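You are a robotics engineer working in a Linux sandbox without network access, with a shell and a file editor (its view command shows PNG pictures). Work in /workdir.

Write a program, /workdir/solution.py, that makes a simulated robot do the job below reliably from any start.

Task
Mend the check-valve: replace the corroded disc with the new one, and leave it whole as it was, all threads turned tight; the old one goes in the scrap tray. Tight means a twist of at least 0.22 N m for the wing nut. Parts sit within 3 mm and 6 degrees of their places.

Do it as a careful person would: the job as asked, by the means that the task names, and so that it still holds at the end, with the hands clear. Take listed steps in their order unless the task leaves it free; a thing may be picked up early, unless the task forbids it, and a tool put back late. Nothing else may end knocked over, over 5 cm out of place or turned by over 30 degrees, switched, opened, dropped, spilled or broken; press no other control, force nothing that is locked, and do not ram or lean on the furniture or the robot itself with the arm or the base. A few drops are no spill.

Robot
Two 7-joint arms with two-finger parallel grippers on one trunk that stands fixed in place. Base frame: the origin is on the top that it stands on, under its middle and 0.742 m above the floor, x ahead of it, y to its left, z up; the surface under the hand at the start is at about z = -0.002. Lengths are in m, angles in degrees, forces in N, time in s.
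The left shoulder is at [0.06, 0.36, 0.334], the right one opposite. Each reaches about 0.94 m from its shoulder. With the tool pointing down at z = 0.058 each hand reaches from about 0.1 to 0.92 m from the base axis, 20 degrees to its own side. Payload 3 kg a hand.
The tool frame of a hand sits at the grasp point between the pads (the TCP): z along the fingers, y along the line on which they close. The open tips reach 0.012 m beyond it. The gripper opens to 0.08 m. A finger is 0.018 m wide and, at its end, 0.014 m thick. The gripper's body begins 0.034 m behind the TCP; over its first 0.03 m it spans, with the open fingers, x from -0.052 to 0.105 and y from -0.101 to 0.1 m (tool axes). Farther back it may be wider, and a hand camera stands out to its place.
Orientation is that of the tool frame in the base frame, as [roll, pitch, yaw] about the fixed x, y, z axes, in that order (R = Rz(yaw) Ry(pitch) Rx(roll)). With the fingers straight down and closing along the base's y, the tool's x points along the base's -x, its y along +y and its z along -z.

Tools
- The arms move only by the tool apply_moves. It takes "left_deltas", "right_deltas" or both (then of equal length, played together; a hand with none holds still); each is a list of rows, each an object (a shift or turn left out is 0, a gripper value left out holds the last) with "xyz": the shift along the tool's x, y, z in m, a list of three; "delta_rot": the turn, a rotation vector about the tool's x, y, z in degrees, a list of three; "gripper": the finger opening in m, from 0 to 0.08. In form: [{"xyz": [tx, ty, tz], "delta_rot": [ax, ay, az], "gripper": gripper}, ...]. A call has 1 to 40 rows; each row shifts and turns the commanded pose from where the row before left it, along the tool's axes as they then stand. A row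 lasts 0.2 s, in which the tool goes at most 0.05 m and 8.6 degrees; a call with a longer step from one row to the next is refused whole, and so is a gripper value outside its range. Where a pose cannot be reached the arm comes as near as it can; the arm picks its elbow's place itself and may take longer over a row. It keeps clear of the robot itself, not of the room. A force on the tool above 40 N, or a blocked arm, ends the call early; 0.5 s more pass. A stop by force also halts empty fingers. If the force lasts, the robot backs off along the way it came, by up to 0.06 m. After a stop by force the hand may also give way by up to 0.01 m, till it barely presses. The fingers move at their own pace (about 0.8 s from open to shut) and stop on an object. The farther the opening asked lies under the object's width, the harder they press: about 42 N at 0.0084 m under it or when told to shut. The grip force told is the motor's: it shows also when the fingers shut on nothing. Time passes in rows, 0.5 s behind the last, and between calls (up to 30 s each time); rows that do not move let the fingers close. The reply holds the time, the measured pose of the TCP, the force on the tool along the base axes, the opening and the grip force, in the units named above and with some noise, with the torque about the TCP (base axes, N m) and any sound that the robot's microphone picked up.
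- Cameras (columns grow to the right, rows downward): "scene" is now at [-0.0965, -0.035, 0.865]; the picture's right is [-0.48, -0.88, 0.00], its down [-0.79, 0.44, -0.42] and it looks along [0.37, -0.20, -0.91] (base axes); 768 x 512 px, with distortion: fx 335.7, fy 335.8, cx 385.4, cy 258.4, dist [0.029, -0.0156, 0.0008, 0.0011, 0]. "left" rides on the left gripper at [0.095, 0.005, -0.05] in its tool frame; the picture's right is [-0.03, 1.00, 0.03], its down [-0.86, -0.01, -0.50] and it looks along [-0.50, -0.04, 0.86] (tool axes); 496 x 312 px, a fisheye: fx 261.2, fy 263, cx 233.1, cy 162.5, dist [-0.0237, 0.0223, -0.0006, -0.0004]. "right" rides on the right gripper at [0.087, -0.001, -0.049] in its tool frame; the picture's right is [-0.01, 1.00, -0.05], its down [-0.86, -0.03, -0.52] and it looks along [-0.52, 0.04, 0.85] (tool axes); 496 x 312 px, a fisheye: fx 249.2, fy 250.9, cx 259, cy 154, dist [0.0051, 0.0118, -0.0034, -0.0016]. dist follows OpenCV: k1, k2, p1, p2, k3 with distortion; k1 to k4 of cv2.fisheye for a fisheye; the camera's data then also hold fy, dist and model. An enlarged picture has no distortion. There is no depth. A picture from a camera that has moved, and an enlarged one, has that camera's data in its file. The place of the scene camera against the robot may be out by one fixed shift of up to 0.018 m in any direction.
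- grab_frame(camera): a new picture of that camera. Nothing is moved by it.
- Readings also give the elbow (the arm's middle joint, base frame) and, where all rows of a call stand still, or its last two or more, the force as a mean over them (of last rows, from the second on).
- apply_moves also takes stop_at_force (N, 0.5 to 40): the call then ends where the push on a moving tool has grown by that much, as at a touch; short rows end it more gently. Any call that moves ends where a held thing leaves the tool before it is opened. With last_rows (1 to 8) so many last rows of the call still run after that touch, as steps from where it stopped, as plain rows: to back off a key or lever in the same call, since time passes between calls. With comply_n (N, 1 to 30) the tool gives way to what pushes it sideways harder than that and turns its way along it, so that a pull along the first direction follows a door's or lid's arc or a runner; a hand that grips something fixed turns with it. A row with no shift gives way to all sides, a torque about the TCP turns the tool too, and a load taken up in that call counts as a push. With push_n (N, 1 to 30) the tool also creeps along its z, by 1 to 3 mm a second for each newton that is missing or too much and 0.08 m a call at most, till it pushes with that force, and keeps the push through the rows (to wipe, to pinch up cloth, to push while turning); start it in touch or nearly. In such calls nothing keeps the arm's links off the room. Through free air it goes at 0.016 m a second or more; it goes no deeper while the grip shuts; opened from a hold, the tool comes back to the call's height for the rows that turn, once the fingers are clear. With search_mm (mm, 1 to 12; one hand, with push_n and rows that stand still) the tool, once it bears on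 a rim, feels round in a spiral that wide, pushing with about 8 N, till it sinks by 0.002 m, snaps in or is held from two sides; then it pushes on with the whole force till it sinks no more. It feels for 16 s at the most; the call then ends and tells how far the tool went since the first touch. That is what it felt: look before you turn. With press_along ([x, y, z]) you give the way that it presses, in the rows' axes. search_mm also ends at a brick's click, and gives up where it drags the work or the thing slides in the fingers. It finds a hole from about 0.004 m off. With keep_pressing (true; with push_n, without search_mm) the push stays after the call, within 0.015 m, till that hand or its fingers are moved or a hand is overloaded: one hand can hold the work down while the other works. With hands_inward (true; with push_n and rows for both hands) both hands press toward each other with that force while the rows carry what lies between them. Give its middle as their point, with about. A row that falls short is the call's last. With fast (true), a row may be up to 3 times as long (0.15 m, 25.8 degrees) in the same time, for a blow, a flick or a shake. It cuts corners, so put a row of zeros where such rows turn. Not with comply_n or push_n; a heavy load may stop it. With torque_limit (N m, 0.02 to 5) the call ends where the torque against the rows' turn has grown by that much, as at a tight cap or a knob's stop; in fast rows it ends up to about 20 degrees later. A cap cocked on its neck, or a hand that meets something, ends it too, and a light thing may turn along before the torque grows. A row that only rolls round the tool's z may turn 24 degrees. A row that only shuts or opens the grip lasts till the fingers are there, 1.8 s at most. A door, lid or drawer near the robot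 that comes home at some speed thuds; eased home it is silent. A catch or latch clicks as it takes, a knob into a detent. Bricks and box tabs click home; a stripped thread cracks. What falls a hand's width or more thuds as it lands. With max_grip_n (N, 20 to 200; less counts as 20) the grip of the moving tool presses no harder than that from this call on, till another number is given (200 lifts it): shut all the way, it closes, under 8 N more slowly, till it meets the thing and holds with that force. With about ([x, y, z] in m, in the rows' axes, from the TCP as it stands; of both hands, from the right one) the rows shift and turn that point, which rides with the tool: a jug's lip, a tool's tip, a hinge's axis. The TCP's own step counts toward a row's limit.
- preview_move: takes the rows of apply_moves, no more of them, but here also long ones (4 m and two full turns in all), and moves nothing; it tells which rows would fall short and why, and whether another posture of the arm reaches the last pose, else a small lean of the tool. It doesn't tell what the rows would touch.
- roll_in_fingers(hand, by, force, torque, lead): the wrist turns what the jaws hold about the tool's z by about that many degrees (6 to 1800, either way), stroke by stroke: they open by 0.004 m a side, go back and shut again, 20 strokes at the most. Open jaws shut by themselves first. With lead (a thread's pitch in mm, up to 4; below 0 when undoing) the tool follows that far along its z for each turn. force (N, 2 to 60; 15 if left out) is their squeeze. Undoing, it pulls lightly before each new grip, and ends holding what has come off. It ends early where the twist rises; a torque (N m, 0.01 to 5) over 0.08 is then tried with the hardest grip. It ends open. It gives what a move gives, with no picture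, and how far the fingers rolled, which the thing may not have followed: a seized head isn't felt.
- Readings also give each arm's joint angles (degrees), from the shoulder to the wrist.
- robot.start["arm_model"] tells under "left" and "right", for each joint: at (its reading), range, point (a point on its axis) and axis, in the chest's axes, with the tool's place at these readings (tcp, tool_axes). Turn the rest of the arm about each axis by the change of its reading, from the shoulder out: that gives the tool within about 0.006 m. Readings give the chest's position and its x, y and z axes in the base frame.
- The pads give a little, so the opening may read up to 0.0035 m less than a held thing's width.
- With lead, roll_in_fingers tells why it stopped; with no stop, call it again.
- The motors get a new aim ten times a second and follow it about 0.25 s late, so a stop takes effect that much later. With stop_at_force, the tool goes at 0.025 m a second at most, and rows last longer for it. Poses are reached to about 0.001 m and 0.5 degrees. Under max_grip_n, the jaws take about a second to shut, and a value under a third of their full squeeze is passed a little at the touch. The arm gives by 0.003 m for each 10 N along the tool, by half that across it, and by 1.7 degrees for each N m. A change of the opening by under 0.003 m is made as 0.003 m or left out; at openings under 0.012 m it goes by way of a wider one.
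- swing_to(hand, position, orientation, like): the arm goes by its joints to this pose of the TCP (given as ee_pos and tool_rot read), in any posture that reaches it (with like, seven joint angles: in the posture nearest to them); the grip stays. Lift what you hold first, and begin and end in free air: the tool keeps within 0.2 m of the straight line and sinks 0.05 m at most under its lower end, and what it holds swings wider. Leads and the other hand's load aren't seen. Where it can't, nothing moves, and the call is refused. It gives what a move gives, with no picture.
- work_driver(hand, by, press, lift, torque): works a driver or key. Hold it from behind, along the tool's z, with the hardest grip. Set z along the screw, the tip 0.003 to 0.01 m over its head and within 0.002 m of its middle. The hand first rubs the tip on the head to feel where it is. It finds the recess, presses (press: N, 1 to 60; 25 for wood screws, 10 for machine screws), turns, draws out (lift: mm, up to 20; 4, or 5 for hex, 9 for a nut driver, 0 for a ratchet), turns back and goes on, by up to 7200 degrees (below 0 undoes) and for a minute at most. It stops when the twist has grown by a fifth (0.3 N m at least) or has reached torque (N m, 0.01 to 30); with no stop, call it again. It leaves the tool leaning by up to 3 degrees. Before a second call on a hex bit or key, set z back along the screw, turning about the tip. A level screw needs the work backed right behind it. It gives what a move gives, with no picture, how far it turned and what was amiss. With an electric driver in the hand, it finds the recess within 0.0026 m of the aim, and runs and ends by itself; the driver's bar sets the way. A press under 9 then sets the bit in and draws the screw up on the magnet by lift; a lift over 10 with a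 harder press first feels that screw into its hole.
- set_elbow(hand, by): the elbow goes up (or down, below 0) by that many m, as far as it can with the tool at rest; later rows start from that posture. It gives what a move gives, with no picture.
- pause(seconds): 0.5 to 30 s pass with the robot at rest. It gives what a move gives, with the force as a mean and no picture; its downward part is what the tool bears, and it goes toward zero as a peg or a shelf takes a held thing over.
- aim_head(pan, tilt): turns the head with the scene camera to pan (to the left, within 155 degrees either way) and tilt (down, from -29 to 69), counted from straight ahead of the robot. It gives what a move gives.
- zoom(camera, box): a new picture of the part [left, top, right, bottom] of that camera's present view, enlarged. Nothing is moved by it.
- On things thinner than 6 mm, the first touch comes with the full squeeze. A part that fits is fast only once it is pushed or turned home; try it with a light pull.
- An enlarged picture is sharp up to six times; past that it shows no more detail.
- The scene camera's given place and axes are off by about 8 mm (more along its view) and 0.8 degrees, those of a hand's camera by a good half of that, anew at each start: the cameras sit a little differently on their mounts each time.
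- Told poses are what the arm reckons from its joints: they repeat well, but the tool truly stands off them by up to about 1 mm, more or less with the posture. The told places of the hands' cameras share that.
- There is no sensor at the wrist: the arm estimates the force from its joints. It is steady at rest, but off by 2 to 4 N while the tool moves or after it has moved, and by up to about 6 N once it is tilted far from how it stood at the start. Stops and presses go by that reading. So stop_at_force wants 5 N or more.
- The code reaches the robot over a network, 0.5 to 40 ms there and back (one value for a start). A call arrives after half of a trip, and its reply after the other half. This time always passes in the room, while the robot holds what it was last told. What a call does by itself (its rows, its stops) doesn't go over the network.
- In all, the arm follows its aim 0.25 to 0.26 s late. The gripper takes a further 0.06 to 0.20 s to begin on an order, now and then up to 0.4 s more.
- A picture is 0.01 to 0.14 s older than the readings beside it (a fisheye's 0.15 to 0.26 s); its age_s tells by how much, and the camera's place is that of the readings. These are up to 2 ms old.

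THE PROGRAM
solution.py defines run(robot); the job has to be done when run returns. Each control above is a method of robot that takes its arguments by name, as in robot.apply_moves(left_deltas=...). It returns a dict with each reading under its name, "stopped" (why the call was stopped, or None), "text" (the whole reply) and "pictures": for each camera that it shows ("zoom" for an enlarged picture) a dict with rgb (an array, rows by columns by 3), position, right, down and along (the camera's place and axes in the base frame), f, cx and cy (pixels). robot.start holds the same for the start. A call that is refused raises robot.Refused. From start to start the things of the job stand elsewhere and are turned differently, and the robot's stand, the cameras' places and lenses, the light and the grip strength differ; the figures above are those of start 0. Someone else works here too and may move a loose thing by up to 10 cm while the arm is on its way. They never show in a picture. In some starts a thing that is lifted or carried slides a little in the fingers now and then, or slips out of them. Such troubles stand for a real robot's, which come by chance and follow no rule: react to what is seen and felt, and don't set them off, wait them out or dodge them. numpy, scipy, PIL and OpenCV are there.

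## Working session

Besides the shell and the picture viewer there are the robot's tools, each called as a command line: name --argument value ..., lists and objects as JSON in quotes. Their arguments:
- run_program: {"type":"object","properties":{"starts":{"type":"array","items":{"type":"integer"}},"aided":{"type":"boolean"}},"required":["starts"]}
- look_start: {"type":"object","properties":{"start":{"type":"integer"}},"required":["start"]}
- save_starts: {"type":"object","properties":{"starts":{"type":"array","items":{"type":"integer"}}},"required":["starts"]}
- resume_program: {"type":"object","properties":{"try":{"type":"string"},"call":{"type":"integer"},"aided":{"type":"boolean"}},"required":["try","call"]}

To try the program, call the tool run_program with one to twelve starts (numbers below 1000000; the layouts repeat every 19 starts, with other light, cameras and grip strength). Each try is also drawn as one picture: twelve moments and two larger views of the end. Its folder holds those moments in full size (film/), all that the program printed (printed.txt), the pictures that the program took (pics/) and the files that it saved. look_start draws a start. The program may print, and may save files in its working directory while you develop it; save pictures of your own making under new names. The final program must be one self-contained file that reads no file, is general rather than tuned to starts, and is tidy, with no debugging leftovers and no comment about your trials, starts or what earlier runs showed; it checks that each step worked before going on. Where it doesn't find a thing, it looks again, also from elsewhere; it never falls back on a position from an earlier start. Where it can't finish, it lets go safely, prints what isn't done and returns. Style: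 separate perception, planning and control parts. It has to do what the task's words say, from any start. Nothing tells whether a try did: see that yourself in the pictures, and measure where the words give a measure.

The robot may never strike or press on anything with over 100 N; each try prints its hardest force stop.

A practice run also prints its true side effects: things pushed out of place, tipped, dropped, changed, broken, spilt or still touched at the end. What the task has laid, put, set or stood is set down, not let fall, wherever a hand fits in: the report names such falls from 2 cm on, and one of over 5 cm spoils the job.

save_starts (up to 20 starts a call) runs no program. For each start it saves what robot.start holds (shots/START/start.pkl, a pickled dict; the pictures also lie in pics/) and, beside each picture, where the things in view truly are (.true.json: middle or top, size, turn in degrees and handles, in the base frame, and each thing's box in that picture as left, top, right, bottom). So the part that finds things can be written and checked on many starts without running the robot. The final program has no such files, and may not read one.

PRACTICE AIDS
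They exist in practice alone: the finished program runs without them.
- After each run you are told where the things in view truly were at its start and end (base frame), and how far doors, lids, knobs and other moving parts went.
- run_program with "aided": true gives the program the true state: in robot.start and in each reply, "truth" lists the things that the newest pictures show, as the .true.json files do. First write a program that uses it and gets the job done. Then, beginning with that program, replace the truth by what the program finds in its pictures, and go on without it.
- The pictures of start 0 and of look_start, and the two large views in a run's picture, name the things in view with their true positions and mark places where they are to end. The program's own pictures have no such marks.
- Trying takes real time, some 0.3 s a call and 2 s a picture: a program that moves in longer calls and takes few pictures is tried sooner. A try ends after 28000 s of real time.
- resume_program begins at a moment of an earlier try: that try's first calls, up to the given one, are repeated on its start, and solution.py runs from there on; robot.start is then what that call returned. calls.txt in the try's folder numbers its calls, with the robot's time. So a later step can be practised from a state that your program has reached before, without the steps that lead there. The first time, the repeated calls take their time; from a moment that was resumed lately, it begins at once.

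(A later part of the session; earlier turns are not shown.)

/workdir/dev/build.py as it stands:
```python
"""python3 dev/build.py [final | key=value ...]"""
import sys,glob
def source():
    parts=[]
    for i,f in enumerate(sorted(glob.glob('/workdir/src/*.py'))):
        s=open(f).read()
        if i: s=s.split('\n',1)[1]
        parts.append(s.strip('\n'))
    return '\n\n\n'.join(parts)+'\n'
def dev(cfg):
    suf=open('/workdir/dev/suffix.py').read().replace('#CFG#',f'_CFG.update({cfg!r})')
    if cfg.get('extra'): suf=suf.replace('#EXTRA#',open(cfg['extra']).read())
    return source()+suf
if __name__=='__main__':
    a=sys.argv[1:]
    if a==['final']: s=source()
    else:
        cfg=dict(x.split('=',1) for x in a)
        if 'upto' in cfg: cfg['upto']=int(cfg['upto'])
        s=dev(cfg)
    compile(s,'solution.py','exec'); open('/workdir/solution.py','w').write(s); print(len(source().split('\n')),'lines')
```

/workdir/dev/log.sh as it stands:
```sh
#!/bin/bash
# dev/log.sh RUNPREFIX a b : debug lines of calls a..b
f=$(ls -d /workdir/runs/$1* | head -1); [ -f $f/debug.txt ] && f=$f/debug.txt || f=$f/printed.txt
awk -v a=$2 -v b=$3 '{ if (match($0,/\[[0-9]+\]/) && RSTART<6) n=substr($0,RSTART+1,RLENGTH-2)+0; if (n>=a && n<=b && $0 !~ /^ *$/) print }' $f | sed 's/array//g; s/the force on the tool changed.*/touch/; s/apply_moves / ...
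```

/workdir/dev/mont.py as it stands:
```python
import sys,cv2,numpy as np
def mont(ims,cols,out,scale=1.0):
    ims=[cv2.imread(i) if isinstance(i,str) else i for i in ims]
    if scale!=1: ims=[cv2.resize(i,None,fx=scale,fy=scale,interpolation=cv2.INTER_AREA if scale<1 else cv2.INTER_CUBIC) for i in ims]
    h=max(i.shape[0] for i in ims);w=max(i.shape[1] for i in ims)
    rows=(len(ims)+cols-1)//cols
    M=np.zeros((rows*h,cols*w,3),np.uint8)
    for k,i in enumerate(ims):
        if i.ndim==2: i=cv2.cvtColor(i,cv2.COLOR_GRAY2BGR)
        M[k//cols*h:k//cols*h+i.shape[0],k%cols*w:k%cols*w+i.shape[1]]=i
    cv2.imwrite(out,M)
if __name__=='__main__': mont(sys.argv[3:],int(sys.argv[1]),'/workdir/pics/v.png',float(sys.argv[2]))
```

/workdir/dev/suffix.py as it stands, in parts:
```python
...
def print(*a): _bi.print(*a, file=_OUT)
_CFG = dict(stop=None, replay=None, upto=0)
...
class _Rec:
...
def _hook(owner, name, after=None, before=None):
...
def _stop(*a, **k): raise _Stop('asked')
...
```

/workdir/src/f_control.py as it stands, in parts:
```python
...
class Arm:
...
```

```bash
cd /workdir && cat src/f_control.py; cat dev/suffix.py; cat dev/replay.py dev/state.py
```

```text
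from e_planning import *
# ---------------------------------------------------------------------------
# Control: one arm with its hand and camera
# ---------------------------------------------------------------------------

MOST_ROWS = 40
ASIDE, DRAWN_IN = -45, 0.42
PARK_BEARING = {"left": 0, "right": -135}
PARK_RADIUS = {"left": DRAWN_IN, "right": 0.54}


class Mishap(Exception):
    """A step went wrong; another try may mend it."""


class NoGrasp(Mishap):
    """No hand can take the part as it lies."""


class Arm:
    def __init__(self, robot, side, planner):
        self.robot, self.side, self.planner, self.reply = robot, side, planner, robot.start
        self.bias = np.zeros(3)
        self.aim = self.pose
        self.camera = Camera(robot.start["pictures"][side], self.pose)
        self.load = None

    def reading(self, name):
        return np.array(self.reply[f"{self.side}_{name}"])

    @property
    def pose(self):
        axes = Rotation.from_euler("xyz", self.reading("tool_rot"), degrees=True).as_matrix()
        return Pose(self.reading("ee_pos") + self.bias, axes)

    @property
    def eye(self):
        return self.pose @ self.camera.mount

    @property
    def width(self):
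        return float(self.reading("gripper_width"))

    @property
    def grips(self):
        return self.reading("grip_force") > 5 and self.width > 2 * MM

    def play(self, steps, opening=None, **options):
        """Runs steps, each a tool pose or a finger opening, one to a row. Gives why it was stopped, or None."""
        rows = []
        for step in steps:
            if isinstance(step, Pose):
                rows.append({"xyz": self.aim.inverse()(step.p).round(6).tolist(),
                             "delta_rot": self.aim.rotvec_to(step).round(4).tolist()})
                self.aim = step
            else:
                rows.append({"gripper": float(step)})
        if opening is not None:
            rows[0]["gripper"] = float(opening)
        for done in range(0, len(rows), MOST_ROWS):
            self.reply = self.robot.apply_moves(**{f"{self.side}_deltas": rows[done:done + MOST_ROWS]}, **options)
            if self.reply["stopped"]:
                self.aim = self.pose
                break
        self.track_load()
        return self.reply["stopped"]

    def track_load(self):
        if self.load:
            part = self.load.part
            part.pose = self.pose @ self.load.hold
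            if self.width < 2 * MM:
                part.lost, self.load = True, None
                raise Mishap(f"the {part.name} left the fingers")

    def move(self, steps, opening=None, **options):
        """Like play, for steps that nothing should stop."""
        stopped = self.play(steps, opening, **options)
        if stopped:
            raise Mishap(f"the {self.side} arm was stopped: {stopped}")

    def arrive(self, steps, opening=None):
        """Runs steps that end in free air and comes to rest there; tells whether the arm has kept up."""
        goal = steps[-1]
        self.move(steps + [goal] * 2, opening)
        if not self.pose.near(goal, 1.5 * MM, 1):
            self.aim = self.pose
        return self.pose.near(goal, 8 * MM, 4)

    def go(self, goal, opening=None):
        """Goes through free air to the goal; after a route that failed, the next gives the other arm more room."""
        self.raise_elbow()
        arrived = self.arrive(self.planner.route(self.aim, goal, max(self.width, opening or 0), self.load), opening)
        self.planner.berth = min(self.planner.berth + BERTH, 0.08) if "meet" in self.reply["text"] else BERTH
        if not arrived:
            self.planner.unreached.append(goal)
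            raise Mishap(f"the {self.side} arm fell short of its goal")

    def travel(self, goal, opening=None):
        """Like go, but an empty arm whose shoulder has turned over is straightened first."""
        _, lift, twist = np.abs(self.reading("joint angles")[:3])
        if not self.load and lift > 10 and twist > 110:
            self.straighten()
        self.go(goal, opening)

    def raise_elbow(self):
        sag = self.planner.reach.posture(self.pose)[0][2] - self.reading("elbow")[2]
        if sag > 0.03:
            self.reply = self.robot.set_elbow(hand=self.side, by=float(sag))

    def lower(self, goal, slack):
        """Goes down until something is touched, at most slack below the goal."""
        near, lowest = goal.shifted(3 * MM * Z), goal.shifted(-slack * Z)
        steps = [goal.shifted((self.aim.p[2] - goal.p[2]) * Z)]
        steps += line(steps[0], near, 3 * MM) + line(near, lowest, 1 * MM)
        while self.play(steps, stop_at_force=6) and self.pose.p[2] > near.p[2]:
            if self.pose.p[2] > steps[0].p[2] - 1 * MM:
                break
            steps = line(self.aim, lowest, 1 * MM)

    def feel_in(self):
        """Feels round with a light push until the load sinks in or is held from two sides."""
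        self.play([self.aim] * 2, push_n=10, search_mm=4, press_along=(-Z @ self.aim.R).round(4).tolist())
        self.aim = self.pose

    def tug(self):
        """Pulls lightly upward; tells whether what the fingers hold came along."""
        level = self.pose.p[2]
        self.move([self.aim.shifted((level + 4 * MM - self.aim.p[2]) * Z)])
        return self.pose.p[2] > level + 2 * MM

    def rise(self):
        """Goes straight up into free air, unless the hand is there already."""
        if not self.planner.passes(self.aim, self.width, self.load, FREE_AIR, False):
            self.arrive(line(self.aim, self.planner.above(self.aim, self.width, self.load), 10 * MM))

    def release(self):
        """Opens the fingers and takes them out of the way."""
        self.load = None
        if self.reading("grip_force") > 5:
            self.move([np.clip(self.width + 16 * MM, AJAR, WIDE), self.aim])
        self.rise()

    def swing(self, bearing, radius=DRAWN_IN):
        """Swings by its joints to the plain posture that points to the bearing."""
        reach = self.planner.reach
        self.reply = self.robot.swing_to(
            hand=self.side, position=reach.plain(bearing, radius).p.tolist(),
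            orientation=[180, 0, float(wrap(bearing + 180))],
            like=[float(reach.swing_sense * bearing), -20, 0, 130, 0, 70, 0])
        self.aim = self.pose
        if self.reply["stopped"]:
            raise Mishap(f"the {self.side} arm was stopped: {self.reply['stopped']}")

    def straighten(self):
        """Takes up a plain posture, drawn in and away from the back wall, since this swing may bulge far out."""
        self.go(self.planner.reach.plain(ASIDE, DRAWN_IN))
        self.swing(ASIDE)

    def park(self):
        self.straighten()
        self.swing(PARK_BEARING[self.side], PARK_RADIUS[self.side])
        shoulder = self.planner.own
        shoulder.pose = standing(shoulder.pose.p, self.planner.reach.swing_sense * self.reading("joint angles")[0])

    def look(self, point, radius):
        """An enlarged picture of a ball round the point."""
        box = self.camera.box_round(point, radius, self.pose)
        picture = self.robot.zoom(camera=self.side, box=box)["pictures"]["zoom"]
        view = View(picture, self.camera, fingers(self.pose, self.width) + [Thing(PALM_FRONT, self.pose)])
        view.told = view.told.shifted(self.bias)
        return view


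# ======== DEV ONLY ========
import pickle as _pk, traceback as _tb, time as _time, os as _os
np.set_printoptions(precision=1, suppress=True, linewidth=200)
_real_run = run
import io as _io, builtins as _bi
_OUT = _io.StringIO()
def print(*a): _bi.print(*a, file=_OUT)
_CFG = dict(stop=None, replay=None, upto=0)
#CFG#
class _Stop(BaseException): pass
class _Rec:
    def __init__(s, robot, replay=None, upto=0):
        s._r = robot; s.Refused = robot.Refused; s.log = []; s.old = replay; s.upto = upto
        s.start = replay[0][2] if replay else robot.start
        s.log.append(('start', {}, s.start)); s.truth = {}; s.clock = 0; s.cut = None
    def __getattr__(s, name):
        def call(**k):
            n = len(s.log); cut = None
            if name == 'apply_moves' and s.cut:
                cut, s.cut = s.cut, None; key = [x for x in k if 'deltas' in x][0]; rows = k[key]
                d = np.cumsum([np.linalg.norm(x.get('xyz', [0])) for x in rows]); i = int(np.searchsorted(d, cut[0] * d[-1]))
                rows = rows[:i + 2]; rows[i]['gripper'] = cut[1]; k[key] = rows + [{}, {}, {'gripper': 0.}]
            if s.old and n <= s.upto:
                if n >= len(s.old) or s.old[n][0] != name: raise _Stop(f'replay diverged at {n}: {name} vs {s.old[n][0] if n < len(s.old) else None}')
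                r = s.old[n][2]
            else:
                try: r = getattr(s._r, name)(**k)
                except s.Refused as e: r = {'refused': str(e)}
                if cut: r = dict(s._r.apply_moves(**{key: [{'gripper': 0.}]})); r['stopped'] = 'forced drop'
            s.log.append((name, k, r))
            if 'refused' in r: print('   REFUSED', name, r['refused']); raise s.Refused(r['refused'])
            s.clock = r.get('clock', s.clock)
            if r.get('truth'): s.truth = r['truth']
            ex = [l for l in r.get('text', '').split('\n') if not l.startswith(('left_', 'right_', 'chest', 'head', 'clock', 'left joints', 'right joints'))]
            if name != 'zoom' and (r.get('stopped') or any('reach' in l or 'sound' in l or 'hear' in l or 'clear' in l for l in ex)): print(f'   [{n}] {name}', ' '.join(ex).replace('; the commanded pose', ';')[:200])
            return r
        return call
_R = None; _IMS = []; _MIS = []
def _err(name, t):
    T = _R.truth['things'] if isinstance(_R.truth, dict) and _R.truth else _R.truth
    c = [x for x in T if name in x['name'] and 'centre' in x]
    if not c or t is None: return ''
    x = min(c, key=lambda x: np.linalg.norm(np.array(x['centre']) - t.middle))
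    return f"err {(t.middle - x['centre']) * 1e3} yaw {wrap(t.pose.yaw - x['yaw'], 180):.1f} tilt {t.pose.tilt:.1f}/{x['tilt']}"
def _over(v, things, others=(), text=''):
    im = np.ascontiguousarray((255 * (v.rgb[:, :, ::-1] / 255.) ** 0.7).astype(np.uint8))
    for k, t in enumerate(things):
        if t is None: continue
        i, o = t.shape.edges_seen_from(t.local(v.pose.p)); P = t.placed(t.shape.points[i]); sh = v.shows(P, [x for x in others if x is not t])
        for x, y in v.project(P[sh]): cv2.circle(im, (int(round(x)), int(round(y))), 2, [(0, 255, 255), (255, 255, 0), (255, 0, 255), (0, 255, 0)][k % 4], -1)
    text = f'{len(_IMS)} [{len(_R.log) - 1}] {text}'
    cv2.putText(im, text, (3, 20), 0, .7, (0, 0, 0), 4); cv2.putText(im, text, (3, 20), 0, .7, (255, 255, 255), 2)
    _IMS.append(im); return f'#{len(_IMS) - 1}'
def _hook(owner, name, after=None, before=None):
    d = globals() if owner is None else None
    f = d.get(name) if d else getattr(owner, name, None)
    if f is None: return
    def g(*a, **k):
        if before: before(*a, **k)
        r = f(*a, **k)
        try:
            if after: after(r, *a, **k)
        except Exception as e: print('hook', name, repr(e))
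        return r
    if d: d[name] = g
    else: setattr(owner, name, g)
def _p(*a): print(f'[{len(_R.log) - 1}] {_R.clock:.0f}s', *a)
def _d(t): return 'None' if t is None else f'{t.pose.p * 1e3} yaw {t.pose.yaw:.1f}'
_hook(None, 'match_part', lambda r, v, part, others, *a, **k: _p('match', part.name, _d(r[0]), f'sup {r[1]:.2f}', _err(part.name, r[0]), _over(v, [r[0]], others, f'{part.name} {r[1]:.2f}')))
_hook(None, 'match_on_stud', lambda r, vs, part, others: _p('stud', f'h {(r[0].pose.p[2] - part.seat.p[2]) * 1e3:.2f} (was {part.over_seat * 1e3:.2f}) yaw {wrap(r[0].pose.yaw - part.seat.yaw, 180):.0f} dyaw {wrap(r[0].pose.yaw - part.pose.yaw, 180):.0f}', f'sup {r[1]:.2f}', _err(part.name, r[0]), _over(vs[-1], [r[0]], others, f'stud {r[1]:.2f}')))
def _held(r, v, part, tool, others, *a):
    if r[0] is None: return _p('held', part.name, 'none', _over(v, [], others, 'held'))
    g = part.grip; _p('held', part.name, 'shift', (r[0].pose(g) - part.pose(g)) @ tool.R * 1e3, 'turn', part.pose.R @ part.pose.rotvec_to(r[0].pose) @ tool.R, f'sup {r[1]:.2f}', _err(part.name, r[0]), '| assumed', _err(part.name, part), _over(v, [r[0]], others, f'held {r[1]:.2f}'))
_hook(None, 'match_held', _held)
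_hook(None, 'calibrate', lambda r, vs, *a: _p('calib', _d(r), r and f'size {r.size:.4f}', 'cam', vs[0].camera.error.p * 1e3, Pose().rotvec_to(vs[0].camera.error), r and [f'{support([v], r):.2f}' + _over(v, [r]) for v in vs]))
_hook(None, 'find_leaflet', lambda r, v, *a: _p('leaflet', _d(r), r and r.shape.corners.max(0)[1] * 2, _err('valve leaflet', r), _over(v[0], [r])))
_hook(None, 'find_tray', lambda r, v, w: _p('tray', _d(r), r and r.shape.corners.max(0) * 2e3, _err('scrap tray', r), _over(v[-1], [r], w.things(w.tray))))
_hook(None, 'vacant', lambda r, v, pl, rad, o: _p('bare', r, pl * 1e3, _over(v, [Thing(Shape([lathe((rad, 0), (rad, .001))], scale=1), Pose(pl))], (), f'bare {r}')))
_hook(Job, 'preview', lambda v, j, t, rad: rad > .5 and _p('tray seen', f'{support([v], j.world.tray, j.world.things(j.world.tray), 3 * MM):.2f}', _err('scrap tray', j.world.tray), _over(v, [j.world.tray])))
_hook(None, 'sightings', lambda r, vs, part, *a: _p('sightings', part.name, [x * 1e3 for x in r[:4]], [_over(v, [Thing(Shape([block(*[(-3, 3)] * 3)]), Pose(x)) for x in r[:4]], (), 'sight') for v in vs[:3]]))
_hook(None, 'match_anyhow', lambda r, vs, part, place, others: _p('anyhow', part.name, _d(r[0]), f'sup {r[1]:.2f}', _err(part.name, r[0]), [_over(v, [r[0]], others, f'any {r[1]:.2f}') for v in vs]))
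_hook(Arm, 'lower', lambda r, a, g, *x, **k: _p(f'lowered, left {(a.pose.p[2] - g.p[2]) * 1e3:.1f}', 'F', a.reading('ft_force')))
_hook(Arm, 'feel_in', lambda r, a: _p('felt', (a.load.part.pose.p - a.load.part.seat.p) * 1e3, 'F', a.reading('ft_force'), _err(a.load.part.name, a.load.part)))
_hook(Arm, 'tug', lambda r, a: (r or a.load or a.pose.p[2] - a.aim.p[2] > -.003) and _p('tug', r, f'dz {(a.pose.p[2] - a.aim.p[2]) * 1e3:.1f}', 'F', a.reading('ft_force'), a.load and _err(a.load.part.name, a.load.part)))
_hook(Job, 'stroke', lambda r, j, nut, way, *a, **k: _p('twist', way, round(j.arm.planner.reach.spin(j.arm.pose)), f'dz {(j.arm.pose.p[2] - j.arm.aim.p[2]) * 1e3:.1f} h {nut.over_seat * 1e3:.1f} w {j.arm.width * 1e3:.1f} F', j.arm.reading('ft_force'), 'T', j.arm.reading('torque')[2], _err('wing nut', nut)))
for _n in ('survey', 'take_off', 'put_aside', 'scrap', 'put_in', 'screw_on', 'tighten', 'free_hand'):
    _hook(Job, _n, before=lambda j, *a, _n=_n, **k: _p('==', _n, getattr(a[0], 'name', '') if a else '', j.arm.side))
def _mi(self, *a): Exception.__init__(self, *a); _p('MISHAP', *a); _MIS.append(f'[{len(_R.log) - 1}] {a[0]}'[:110])
Mishap.__init__ = _mi
def _map(r, m, views, w):
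    H = m.heights - m.corner[2]; im = np.zeros(H.shape + (3,), np.uint8); im[H > .01] = 128; im[H > .1] = 255
    for t in w.things(): im.reshape(-1, 3)[t.distance(m.cells + [0, 0, .003]) < .002] = (0, 0, 255)
    _IMS.append(cv2.resize(im[::-1, ::-1], (496, 496), interpolation=cv2.INTER_NEAREST))
_hook(BenchMap, '__init__', _map)
def _stop(*a, **k): raise _Stop('asked')
if _CFG["stop"]: _hook(Job, _CFG["stop"], lambda *a, **k: (len(_R.log) > _R.upto or _R.upto > 9999) and _stop())
_arr = Arm.arrive
def _arrive(s, steps, opening=None):
    if _R.old and len(_R.log) <= _R.upto:
        s.move([steps[-1]], opening)
        while len(_R.old[len(_R.log) - 1][1].get(s.side + '_deltas', [])) == 40 and np.any([r['xyz'] + r['delta_rot'] for r in _R.old[len(_R.log) - 1][1][s.side + '_deltas'][-2:]]): s.move([steps[-1]])
        if not s.pose.near(steps[-1], 1.5 * MM, 1): s.aim = s.pose
        return not ('approached as far' in s.reply['text'] and not s.pose.near(steps[-1], 8 * MM, 4))
    return _arr(s, steps, opening)
Arm.arrive = _arrive
#EXTRA#
def run(robot, replay=None, upto=0, out='.'):
    global _R
    if _CFG['replay']: replay = _pk.load(open(_CFG['replay'], 'rb')); upto = _CFG['upto']
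    _R = _Rec(robot, replay, upto); t0 = _time.time(); c0 = _time.process_time()
    try: _real_run(_R)
    except _Stop as e: print('stop:', e)
    except Exception: print(_tb.format_exc()); _bi.print(_tb.format_exc()[-900:])
    for i, im in enumerate(_IMS): cv2.imwrite(f'{out}/ov{i:03d}.jpg', im)
    if out != '.': return _bi.print(_OUT.getvalue())
    _pk.dump(_R.log, open('log.pkl', 'wb')); open('debug.txt', 'w').write(_OUT.getvalue())
    _bi.print('\n'.join([m for m in _MIS if int(m[1:m.index(']')]) >= upto][:10] + [l[:150] for l in _OUT.getvalue().split('\n') if l.startswith(('Stopped', 'The valve', 'Not done', 'stop:'))]))
    _bi.print(f'calls {len(_R.log)} clock {_R.clock:.0f} real {_time.time() - t0:.0f} cpu {_time.process_time() - c0:.0f}')
"""python3 dev/replay.py RUNDIR : replays the logged replies through the current source; overlays in /workdir/pics/rp"""
import sys,pickle,os,glob; sys.path.insert(0,'/workdir/dev')
from build import dev
class Fake:
    class Refused(Exception): pass
os.makedirs('/workdir/pics/rp',exist_ok=True); os.system('rm -f /workdir/pics/rp/*')
cfg=dict(x.split('=',1) for x in sys.argv[2:])
import tempfile; D=tempfile.mkdtemp(); open(D+'/sol_dev.py','w').write(dev(cfg)); sys.path.insert(0,D); import sol_dev
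sol_dev.run(Fake,pickle.load(open(glob.glob(f'/workdir/runs/{sys.argv[1]}*')[0]+'/log.pkl','rb')),10**6,'/workdir/pics/rp')
"""state(run, stop) -> (module, job, views) after an offline replay"""
import sys,pickle,glob,io,contextlib,importlib.util
sys.path.insert(0,'/workdir/dev')
from build import dev
class Fake:
    class Refused(Exception): pass
open('/tmp/extra_state.py','w').write("_J=[];_V=[]\n_hook(Job,'__init__',lambda r,j,*a:_J.append(j))\n_hook(View,'__init__',lambda r,v,*a:_V.append(v))\n")
def state(run,stop=None,**cfg):
    open('/tmp/sol_state.py','w').write(dev({'extra':'/tmp/extra_state.py','stop':stop,**cfg}))
    spec=importlib.util.spec_from_file_location('sol_state','/tmp/sol_state.py'); m=importlib.util.module_from_spec(spec); spec.loader.exec_module(m)
    with contextlib.redirect_stdout(io.StringIO()):
        m.run(Fake,pickle.load(open(glob.glob(f'/workdir/runs/{run}*')[0]+'/log.pkl','rb')),10**6,'/workdir/pics/rp')
    return m,m._J[0],m._V
```

```bash
cd /workdir && sed -n '/^class Shape/,$p' src/a_geometry.py; python3 dev/build.py stop=put_in
```

```text
class Shape:
    """A union of convex solids, with points along the edges that a picture may show.

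    marks are closed lines drawn on faces, given as (points, normal of the face).
    """

    def __init__(self, solids, marks=(), scale=MM, spacing=2.5 * MM):
        self.solids = [np.asarray(s) * scale for s in solids]
        self.corners = np.vstack(self.solids)
        self.middle = (self.corners.min(0) + self.corners.max(0)) / 2
        self.radius = np.linalg.norm(self.corners - self.middle, axis=1).max()
        hulls = [ConvexHull(s) for s in self.solids]
        self.volume = sum(h.volume for h in hulls)
        self.planes = [np.unique(h.equations.round(7), axis=0) for h in hulls]
        edges = []
        for hull in hulls:
            normals = hull.equations[:, :3]
            for i, k in itertools.product(range(len(normals)), range(3)):
                j = hull.neighbors[i, k]
                if j > i and normals[i] @ normals[j] < 0.9999:
                    edges.append((*hull.points[np.delete(hull.simplices[i], k)], normals[i], normals[j]))
        solid_edges = len(edges)
        for loop, normal in marks:
            edges += [(a * scale, b * scale, normal, normal) for a, b in zip(loop, np.roll(loop, 1, 0))]
        a, b, left, right = (np.array(e) for e in zip(*edges))
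        counts = np.maximum(1, np.round(np.linalg.norm(b - a, axis=1) / spacing)).astype(int)
        edge = np.repeat(np.arange(len(a)), counts)
        share = np.concatenate([(np.arange(n) + 0.5) / n for n in counts])
        points = a[edge] + share[:, None] * (b - a)[edge]
        outer = self.distance(points) > -0.1 * MM
        edge, self.points = edge[outer], points[outer]
        self.tangents, self.left, self.right = unit(b - a)[edge], left[edge], right[edge]
        self.lengths = (np.linalg.norm(b - a, axis=1) / counts)[edge]
        self.sharp = (np.sum(self.left * self.right, 1) < 0.85) | (edge >= solid_edges)

    def distance(self, points):
        """A lower bound of the points' distance from the shape; negative inside."""
        return np.min([(points @ p[:, :3].T + p[:, 3]).max(1) for p in self.planes], axis=0)

    def hides(self, points, eye):
        """Which of the points the shape hides from the eye."""
        hidden = np.zeros(len(points), bool)
        for planes in self.planes:
            room = -(planes[:, :3] @ eye + planes[:, 3] + 0.15 * MM)
            rate = (points - eye) @ planes[:, :3].T + 1e-12
            share = room / rate
            enter = np.where(rate < 0, share, 0).max(1, initial=0)
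            hidden |= enter < np.where(rate > 0, share, 1).min(1, initial=1)
        return hidden

    def edges_seen_from(self, eye):
        """Indices of the visible edge points, and which of them lie on an outline."""
        left, right = (np.sum(normals * (eye - self.points), 1) > 0 for normals in (self.left, self.right))
        seen = np.flatnonzero((left != right) | (left & self.sharp))
        seen = seen[~self.hides(self.points[seen], eye)]
        return seen, (left != right)[seen]


class Thing:
    """A shape at a place in the base frame, enlarged by size."""

    def __init__(self, shape, pose, size=1.0):
        self.shape, self.pose, self.size = shape, pose, size

    def at(self, pose):
        return Thing(self.shape, pose, self.size)

    def placed(self, points):
        return self.pose(np.asarray(points) * self.size)

    def local(self, points):
        return (np.asarray(points) - self.pose.p) @ self.pose.R / self.size

    @property
    def middle(self):
        return self.placed(self.shape.middle)

    @property
    def radius(self):
        return self.shape.radius * self.size

    @property
    def foot(self):
        return self.placed(self.shape.corners)[:, 2].min()

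    def distance(self, points):
        return self.shape.distance(self.local(np.atleast_2d(points))) * self.size

    def hides(self, points, eye):
        near = np.linalg.norm(np.cross(unit(points - eye), self.middle - eye), axis=1) < self.radius
        if near.any():
            near[near] = self.shape.hides(self.local(points[near]), self.local(eye))
        return near

    def comes_near(self, points, margin):
        points = points[np.linalg.norm(points - self.middle, axis=1) < self.radius + margin]
        return len(points) > 0 and self.distance(points).min() < margin

    def touches(self, other, margin):
        if np.linalg.norm(self.middle - other.middle) > self.radius + other.radius + margin:
            return False
        return (other.comes_near(self.placed(self.shape.points), margin)
                or self.comes_near(other.placed(other.shape.points), margin))
1808 lines
```

run_program --starts '[77]' --aided true

```text
start 77: the program ran to its end; ended at 427 s after 189 calls; force stops 0; side effects: none; picture: runs/065_start77/film.png
truly, at the start (base frame, m): new disc middle [0.44, -0.29, 0.032], turned -161.0 degrees; valve bonnet middle [0.352, -0.273, 0.087], turned -97.0 degrees; wing nut middle [0.358, -0.217, 0.088], turned -97.0 degrees; wing nut middle [0.345, -0.33, 0.088], turned -97.0 degrees; scrap tray top [0.276, -0.446, -0.001], turned -108.0 degrees; valve leaflet middle [0.601, -0.356, 0.125], turned -94.0 degrees; scrap tray middle [0.276, -0.446, 0.011], turned -108.0 degrees; cap nut middle [0.385, 0.17, 0.027], turned -102.0 degrees; clamping nut middle [0.294, -0.67, 0.003], turned -118.0 degrees
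truly, at the end (base frame, m): new disc middle [0.351, -0.272, 0.059], turned -162.0 degrees; valve bonnet middle [0.473, -0.003, 0.017], turned -141.0 degrees; wing nut middle [0.332, -0.083, 0.007], turned -63.0 degrees; wing nut middle [0.231, -0.054, 0.007], turned -24.0 degrees; corroded disc middle [0.278, -0.447, 0.036], turned -127.0 degrees; scrap tray top [0.276, -0.446, -0.001], turned -108.0 degrees; scrap tray middle [0.276, -0.446, 0.011], turned -108.0 degrees; valve leaflet middle [0.601, -0.356, 0.125], turned -94.0 degrees; injector leaflet middle [0.613, 0.383, 0.125], turned -79.0 degrees; nozzle middle [0.461, 0.332, 0.025], turned -142.0 degrees; cap nut middle [0.385, 0.17, 0.027], turned -102.0 degrees; stop disc middle [0.334, 0.28, 0.001], turned -50.0 degrees
stop: asked
calls 190 clock 427 real 306 cpu 27
```

```bash
cd /workdir && dev/log.sh 065 138 190; sed -n 164,176p runs/065_start77/calls.txt; cat dev/calls.py
```

```text
[138] 328s held bonnet shift [ 0.3 -0.3 0. ] turn [ 0. -0.2 0.1] sup 0.78 err [ 0.1 -0.9 -0.2] yaw -0.6 tilt 0.3/0 #29
[140] 332s bare True [471.7 -3.9 -4.6] #30
[142] 334s held bonnet shift [-0.1 0.1 0.2] turn [0. 0.1 0.1] sup 0.83 err [ 0.1 0.7 -0.3] yaw -0.6 tilt 0.3/0 #31
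 [143] stopped in row 18 (left hand): touch
[143] 339s lowered, left -0.6 F [-0.7 0. -3.1]
[146] 342s match bonnet [473.7 -3.4 -4.6] yaw -141.4 sup 0.74 err [ 0.7 -0.4 0.6] yaw -0.4 tilt 0.0/0 #32
[146] 342s == scrap corroded disc left
[163] 382s calib [ 351.6 -273.7 -5.3] yaw -96.3 size 1.0088 cam [ 2.1 -3.5 -3.6] [-0.1 0.3 -0.1] ['0.57#33', '0.69#34', '0.77#35', '0.75#36', '0.75#37']
[165] 388s match corroded disc [ 351.6 -273.6 23.3] yaw -97.8 sup 0.50 err [ 0.6 -0.6 0.5] yaw -0.8 tilt 0.0/0 #38
[169] 394s held corroded disc shift [ 3.1 -0. -1.1] turn [ 0. -1.6 0.4] sup 0.64 err [-0.8 -0.9 2.4] yaw -1.2 tilt 1.6/0 #39
[171] 398s tray seen 0.71 err [ 1.7 -1.4 -0.6] yaw -89.9 tilt 0.0/0 #40
[173] 400s held corroded disc shift [-1.2 -0.2 0.5] turn [-0. 0.3 -0.2] sup 0.71 err [-0.6 -0.5 2.4] yaw -1.0 tilt 0.5/2 #41
 [174] stopped in row 12 (right hand): touch
[174] 403s lowered, left 2.5 F [ 0.3 1.4 -0.6]
[177] 406s match corroded disc [ 277.9 -447.8 -0.6] yaw -126.6 sup 0.67 err [-0.1 -0.8 -0.4] yaw 0.4 tilt 0.0/0 #42
[177] 406s == put_in new disc right
[179] 410s match new disc [ 440.1 -290.8 -4. ] yaw -49.0 sup 0.78 err [ 0.1 -0.8 0.2] yaw -68.0 tilt 0.0/0 #43
[183] 415s held new disc shift [0.4 0.1 0.2] turn [-0. -0.7 2.7] sup 0.75 err [-0.3 -0.4 0.7] yaw -70.7 tilt 0.9/0 #44
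[185] 418s held new disc shift [-0.3 -0.2 -0.2] turn [ 0. 0.3 -0.7] sup 0.75 err [ 0.3 -0.9 0.7] yaw -69.9 tilt 0.4/1 #45
 [186] stopped in row 27 (right hand): touch
[186] 424s lowered, left 0.6 F [0.3 0.8 0. ]
[189] 427s match new disc [ 350.8 -272.7 23.3] yaw -51.1 sup 0.54 err [-0.2 -0.7 0.5] yaw -69.1 tilt 0.0/0 #46
stop: asked
164 388.2 s apply_moves
165 388.3 s zoom
166 390.7 s apply_moves
167 392.0 s apply_moves
168 394.4 s apply_moves
169 394.4 s zoom
170 397.7 s apply_moves
171 397.8 s zoom
172 400.0 s apply_moves
173 400.0 s zoom
174 403.1 s apply_moves
175 404.4 s apply_moves
176 406.2 s apply_moves
import sys,pickle,glob
L=pickle.load(open(glob.glob(f'/workdir/runs/{sys.argv[1]}*')[0]+'/log.pkl','rb'))
a,b=(int(sys.argv[2]),int(sys.argv[3])) if len(sys.argv)>3 else (0,len(L))
for i,(n,k,r) in list(enumerate(L))[a:b+1]:
    if n=='zoom' or 'clock' not in r: print(i,n,k); continue
    h=k.get('hand') or ('right' if 'right_deltas' in k else 'left')
    print(i,n[:5],h[0],len(k.get(h+'_deltas',[])),{x:y for x,y in k.items() if 'deltas' not in x} or '',r['clock'],r[h+'_ee_pos'],r[h+'_tool_rot'],'J',[round(x) for x in r[h+'_joint angles']],'E',[round(x,2) for x in r[h+'_elbow']],'F',r[h+'_ft_force'],'T',r[h+'_torque'][2],'w',r[h+'_gripper_width'],r['stopped'] or '')
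```

```bash
cd /workdir && python3 - <<'E'
s=open('dev/suffix.py').read()
s=s.replace("""    _R = _Rec(robot, replay, upto);""","""    if _CFG.get('splice') and out == '.': replay[upto] = (*replay[upto][:2], robot.start); _bi.print(robot.start['stopped'], [x for x in robot.start.get('truth') or [] if 'corroded' in str(x)][:1])
    _R = _Rec(robot, replay, upto);""")
s=s.replace("""_arr = Arm.arrive""","""if _CFG.get('last'): _hook(Arm, 'look', lambda *a, **k: len(_R.log) > int(_CFG['last']) and _stop())
_arr = Arm.arrive""")
open('dev/suffix.py','w').write(s)
E
python3 dev/build.py stop=scrap replay=/workdir/runs/065_start77/log.pkl upto=168 splice=1 last=212
```

```text
1808 lines
```

resume_program --try "064_start77" --call 168 --aided true

```text
start 77: the program ran to its end; ended at 584 s after 44 calls; force stops 0; side effects: none; picture: runs/066_start77/film.png
truly, at the start (base frame, m): new disc middle [0.44, -0.29, 0.032], turned -161.0 degrees; valve bonnet middle [0.352, -0.273, 0.087], turned -97.0 degrees; wing nut middle [0.358, -0.217, 0.088], turned -97.0 degrees; wing nut middle [0.345, -0.33, 0.088], turned -97.0 degrees; scrap tray top [0.276, -0.446, -0.001], turned -108.0 degrees; valve leaflet middle [0.601, -0.356, 0.125], turned -94.0 degrees; scrap tray middle [0.276, -0.446, 0.011], turned -108.0 degrees; cap nut middle [0.385, 0.17, 0.027], turned -102.0 degrees; clamping nut middle [0.294, -0.67, 0.003], turned -118.0 degrees
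truly, at the end (base frame, m): new disc middle [0.44, -0.29, 0.032], turned -161.0 degrees; valve bonnet middle [0.471, -0.003, 0.017], turned -141.0 degrees; wing nut middle [0.332, -0.084, 0.007], turned -63.0 degrees; wing nut middle [0.261, -0.074, 0.007], turned -31.0 degrees; corroded disc middle [0.359, -0.274, 0.057], turned -95.0 degrees; scrap tray top [0.276, -0.446, -0.001], turned -108.0 degrees; scrap tray middle [0.276, -0.446, 0.011], turned -108.0 degrees; valve leaflet middle [0.601, -0.356, 0.125], turned -94.0 degrees; injector leaflet middle [0.613, 0.383, 0.125], turned -79.0 degrees; nozzle middle [0.461, 0.332, 0.025], turned -142.0 degrees; clamping nut middle [0.294, -0.67, 0.003], turned -118.0 degrees; clamping nut middle [0.228, -0.682, 0.003], turned -118.0 degrees; cap nut middle [0.385, 0.17, 0.027], turned -102.0 degrees; stop disc middle [0.334, 0.28, 0.001], turned -50.0 degrees
stopped in row 8 (right hand): the held thing left the tool; the commanded pose is now the measured one []
[168] the corroded disc left the fingers
[185] neither hand has room or reach for the corroded disc
[185] neither hand has room or reach for the corroded disc
[185] neither hand has room or reach for the corroded disc
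[187] the corroded disc is not where it was
[200] neither hand has room or reach for the corroded disc
[200] neither hand has room or reach for the corroded disc
[200] neither hand has room or reach for the corroded disc
[200] neither hand has room or reach for the corroded disc
[200] neither hand can take the corroded disc where it lies
stop: asked
calls 213 clock 584 real 883 cpu 373
```

```bash
cd /workdir && dev/log.sh 066 165 230; python3 dev/calls.py 066 166 170
```

```text
[165] 388s match corroded disc [ 351.6 -273.6 23.3] yaw -97.8 sup 0.50 err [ 0.6 -0.6 0.5] yaw -0.8 tilt 0.0/0 #38
 [168] stopped in row 8 (right hand): the held thing left the tool; is now the measured one
[168] 387s MISHAP the corroded disc left the fingers
[168] 387s == free_hand right
[169] 411s == scrap corroded disc right
[176] 425s tray [ 278.1 -447.9 -4.6] yaw 162.3 [150. 120. 60.] err [ 2.1 -1.9 -0.6] yaw -89.7 tilt 0.0/0 #39
[185] 446s anyhow corroded disc [ 352.9 -273.1 87.9] yaw -130.8 sup 0.46 err [-3.9 1.8 -6.2] yaw -35.8 tilt 177.7/5 ['#40', '#41', '#42']
[185] 446s MISHAP neither hand has room or reach for the corroded disc
[185] 446s MISHAP neither hand has room or reach for the corroded disc
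[185] 446s MISHAP neither hand has room or reach for the corroded disc
[187] 470s match corroded disc [ 337. -278.2 87.9] yaw 68.3 sup 0.30 err [-21.2 -3. -6.2] yaw -16.7 tilt 177.7/5 #43
[187] 470s MISHAP the corroded disc is not where it was
[187] 470s == free_hand right
[187] 470s == scrap corroded disc right
[193] 483s tray [ 278.1 -447.9 -4.6] yaw 162.3 [150. 120. 60.] err [ 2.1 -1.9 -0.6] yaw -89.7 tilt 0.0/0 #44
[200] 498s anyhow corroded disc [ 351.7 -275.2 73. ] yaw -92.2 sup 0.44 err [ -2.8 15.6 -15.9] yaw 2.8 tilt 151.8/5 ['#45', '#46', '#47']
[200] 498s MISHAP neither hand has room or reach for the corroded disc
[200] 498s MISHAP neither hand has room or reach for the corroded disc
[200] 498s MISHAP neither hand has room or reach for the corroded disc
[200] 498s MISHAP neither hand has room or reach for the corroded disc
[200] 498s MISHAP neither hand can take the corroded disc where it lies
[200] 498s == free_hand right
[200] 498s == scrap corroded disc right
[206] 541s tray [ 278.2 -448. -4.6] yaw 162.2 [150. 120. 60.] err [ 2.2 -2. -0.6] yaw -89.8 tilt 0.0/0 #48
[206] 541s MISHAP neither hand has room or reach for the corroded disc
[206] 541s MISHAP neither hand has room or reach for the corroded disc
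[206] 541s MISHAP neither hand has room or reach for the corroded disc
[206] 541s MISHAP neither hand has room or reach for the corroded disc
[206] 541s MISHAP neither hand can take the corroded disc where it lies
[206] 541s == free_hand right
[206] 541s == scrap corroded disc right
stop: asked
166 apply r 9 {'stop_at_force': 10} 390.7 [0.3516, -0.2733, 0.0886] [179.9, -21.9, -144.7] J [11, 2, 7, 159, -10, 41, -8] E [0.15, -0.33, 0.65] F [1.0, 1.5, 2.3] T 0.0 w 0.0272 
167 apply r 2  392.0 [0.3516, -0.2732, 0.0885] [179.9, -21.9, -144.7] J [11, 2, 7, 159, -10, 41, -8] E [0.15, -0.33, 0.65] F [1.0, 1.8, 2.3] T 0.04 w 0.0135 
168 apply r 1  386.9 [0.3521, -0.2725, 0.1481] [179.8, -21.6, -144.8] J [12, -10, 7, 159, -6, 52, -12] E [0.08, -0.34, 0.66] F [0.4, 1.2, 0.5] T -0.12 w 0.0 stopped in row 8 (right hand): the held thing left the tool; the commanded pose is now the measured one
169 apply r 2  411.1 [0.3521, -0.2725, 0.148] [179.7, -21.7, -144.8] J [12, -10, 7, 159, -6, 52, -12] E [0.08, -0.34, 0.66] F [0.5, 1.5, 0.7] T -0.1 w 0.03 
170 apply r 19  415.7 [0.2874, -0.6328, 0.2221] [-180.0, 0.0, -75.1] J [-4, -35, -50, 160, -35, 50, -129] E [-0.08, -0.41, 0.62] F [-0.2, 0.6, 2.0] T 0.01 w 0.03 
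```

```bash
cd /workdir && python3 dev/mont.py 4 0.75 runs/066_start77/ov03[8].jpg runs/066_start77/ov04[0-35-7].jpg
```

```text
(no output)
```

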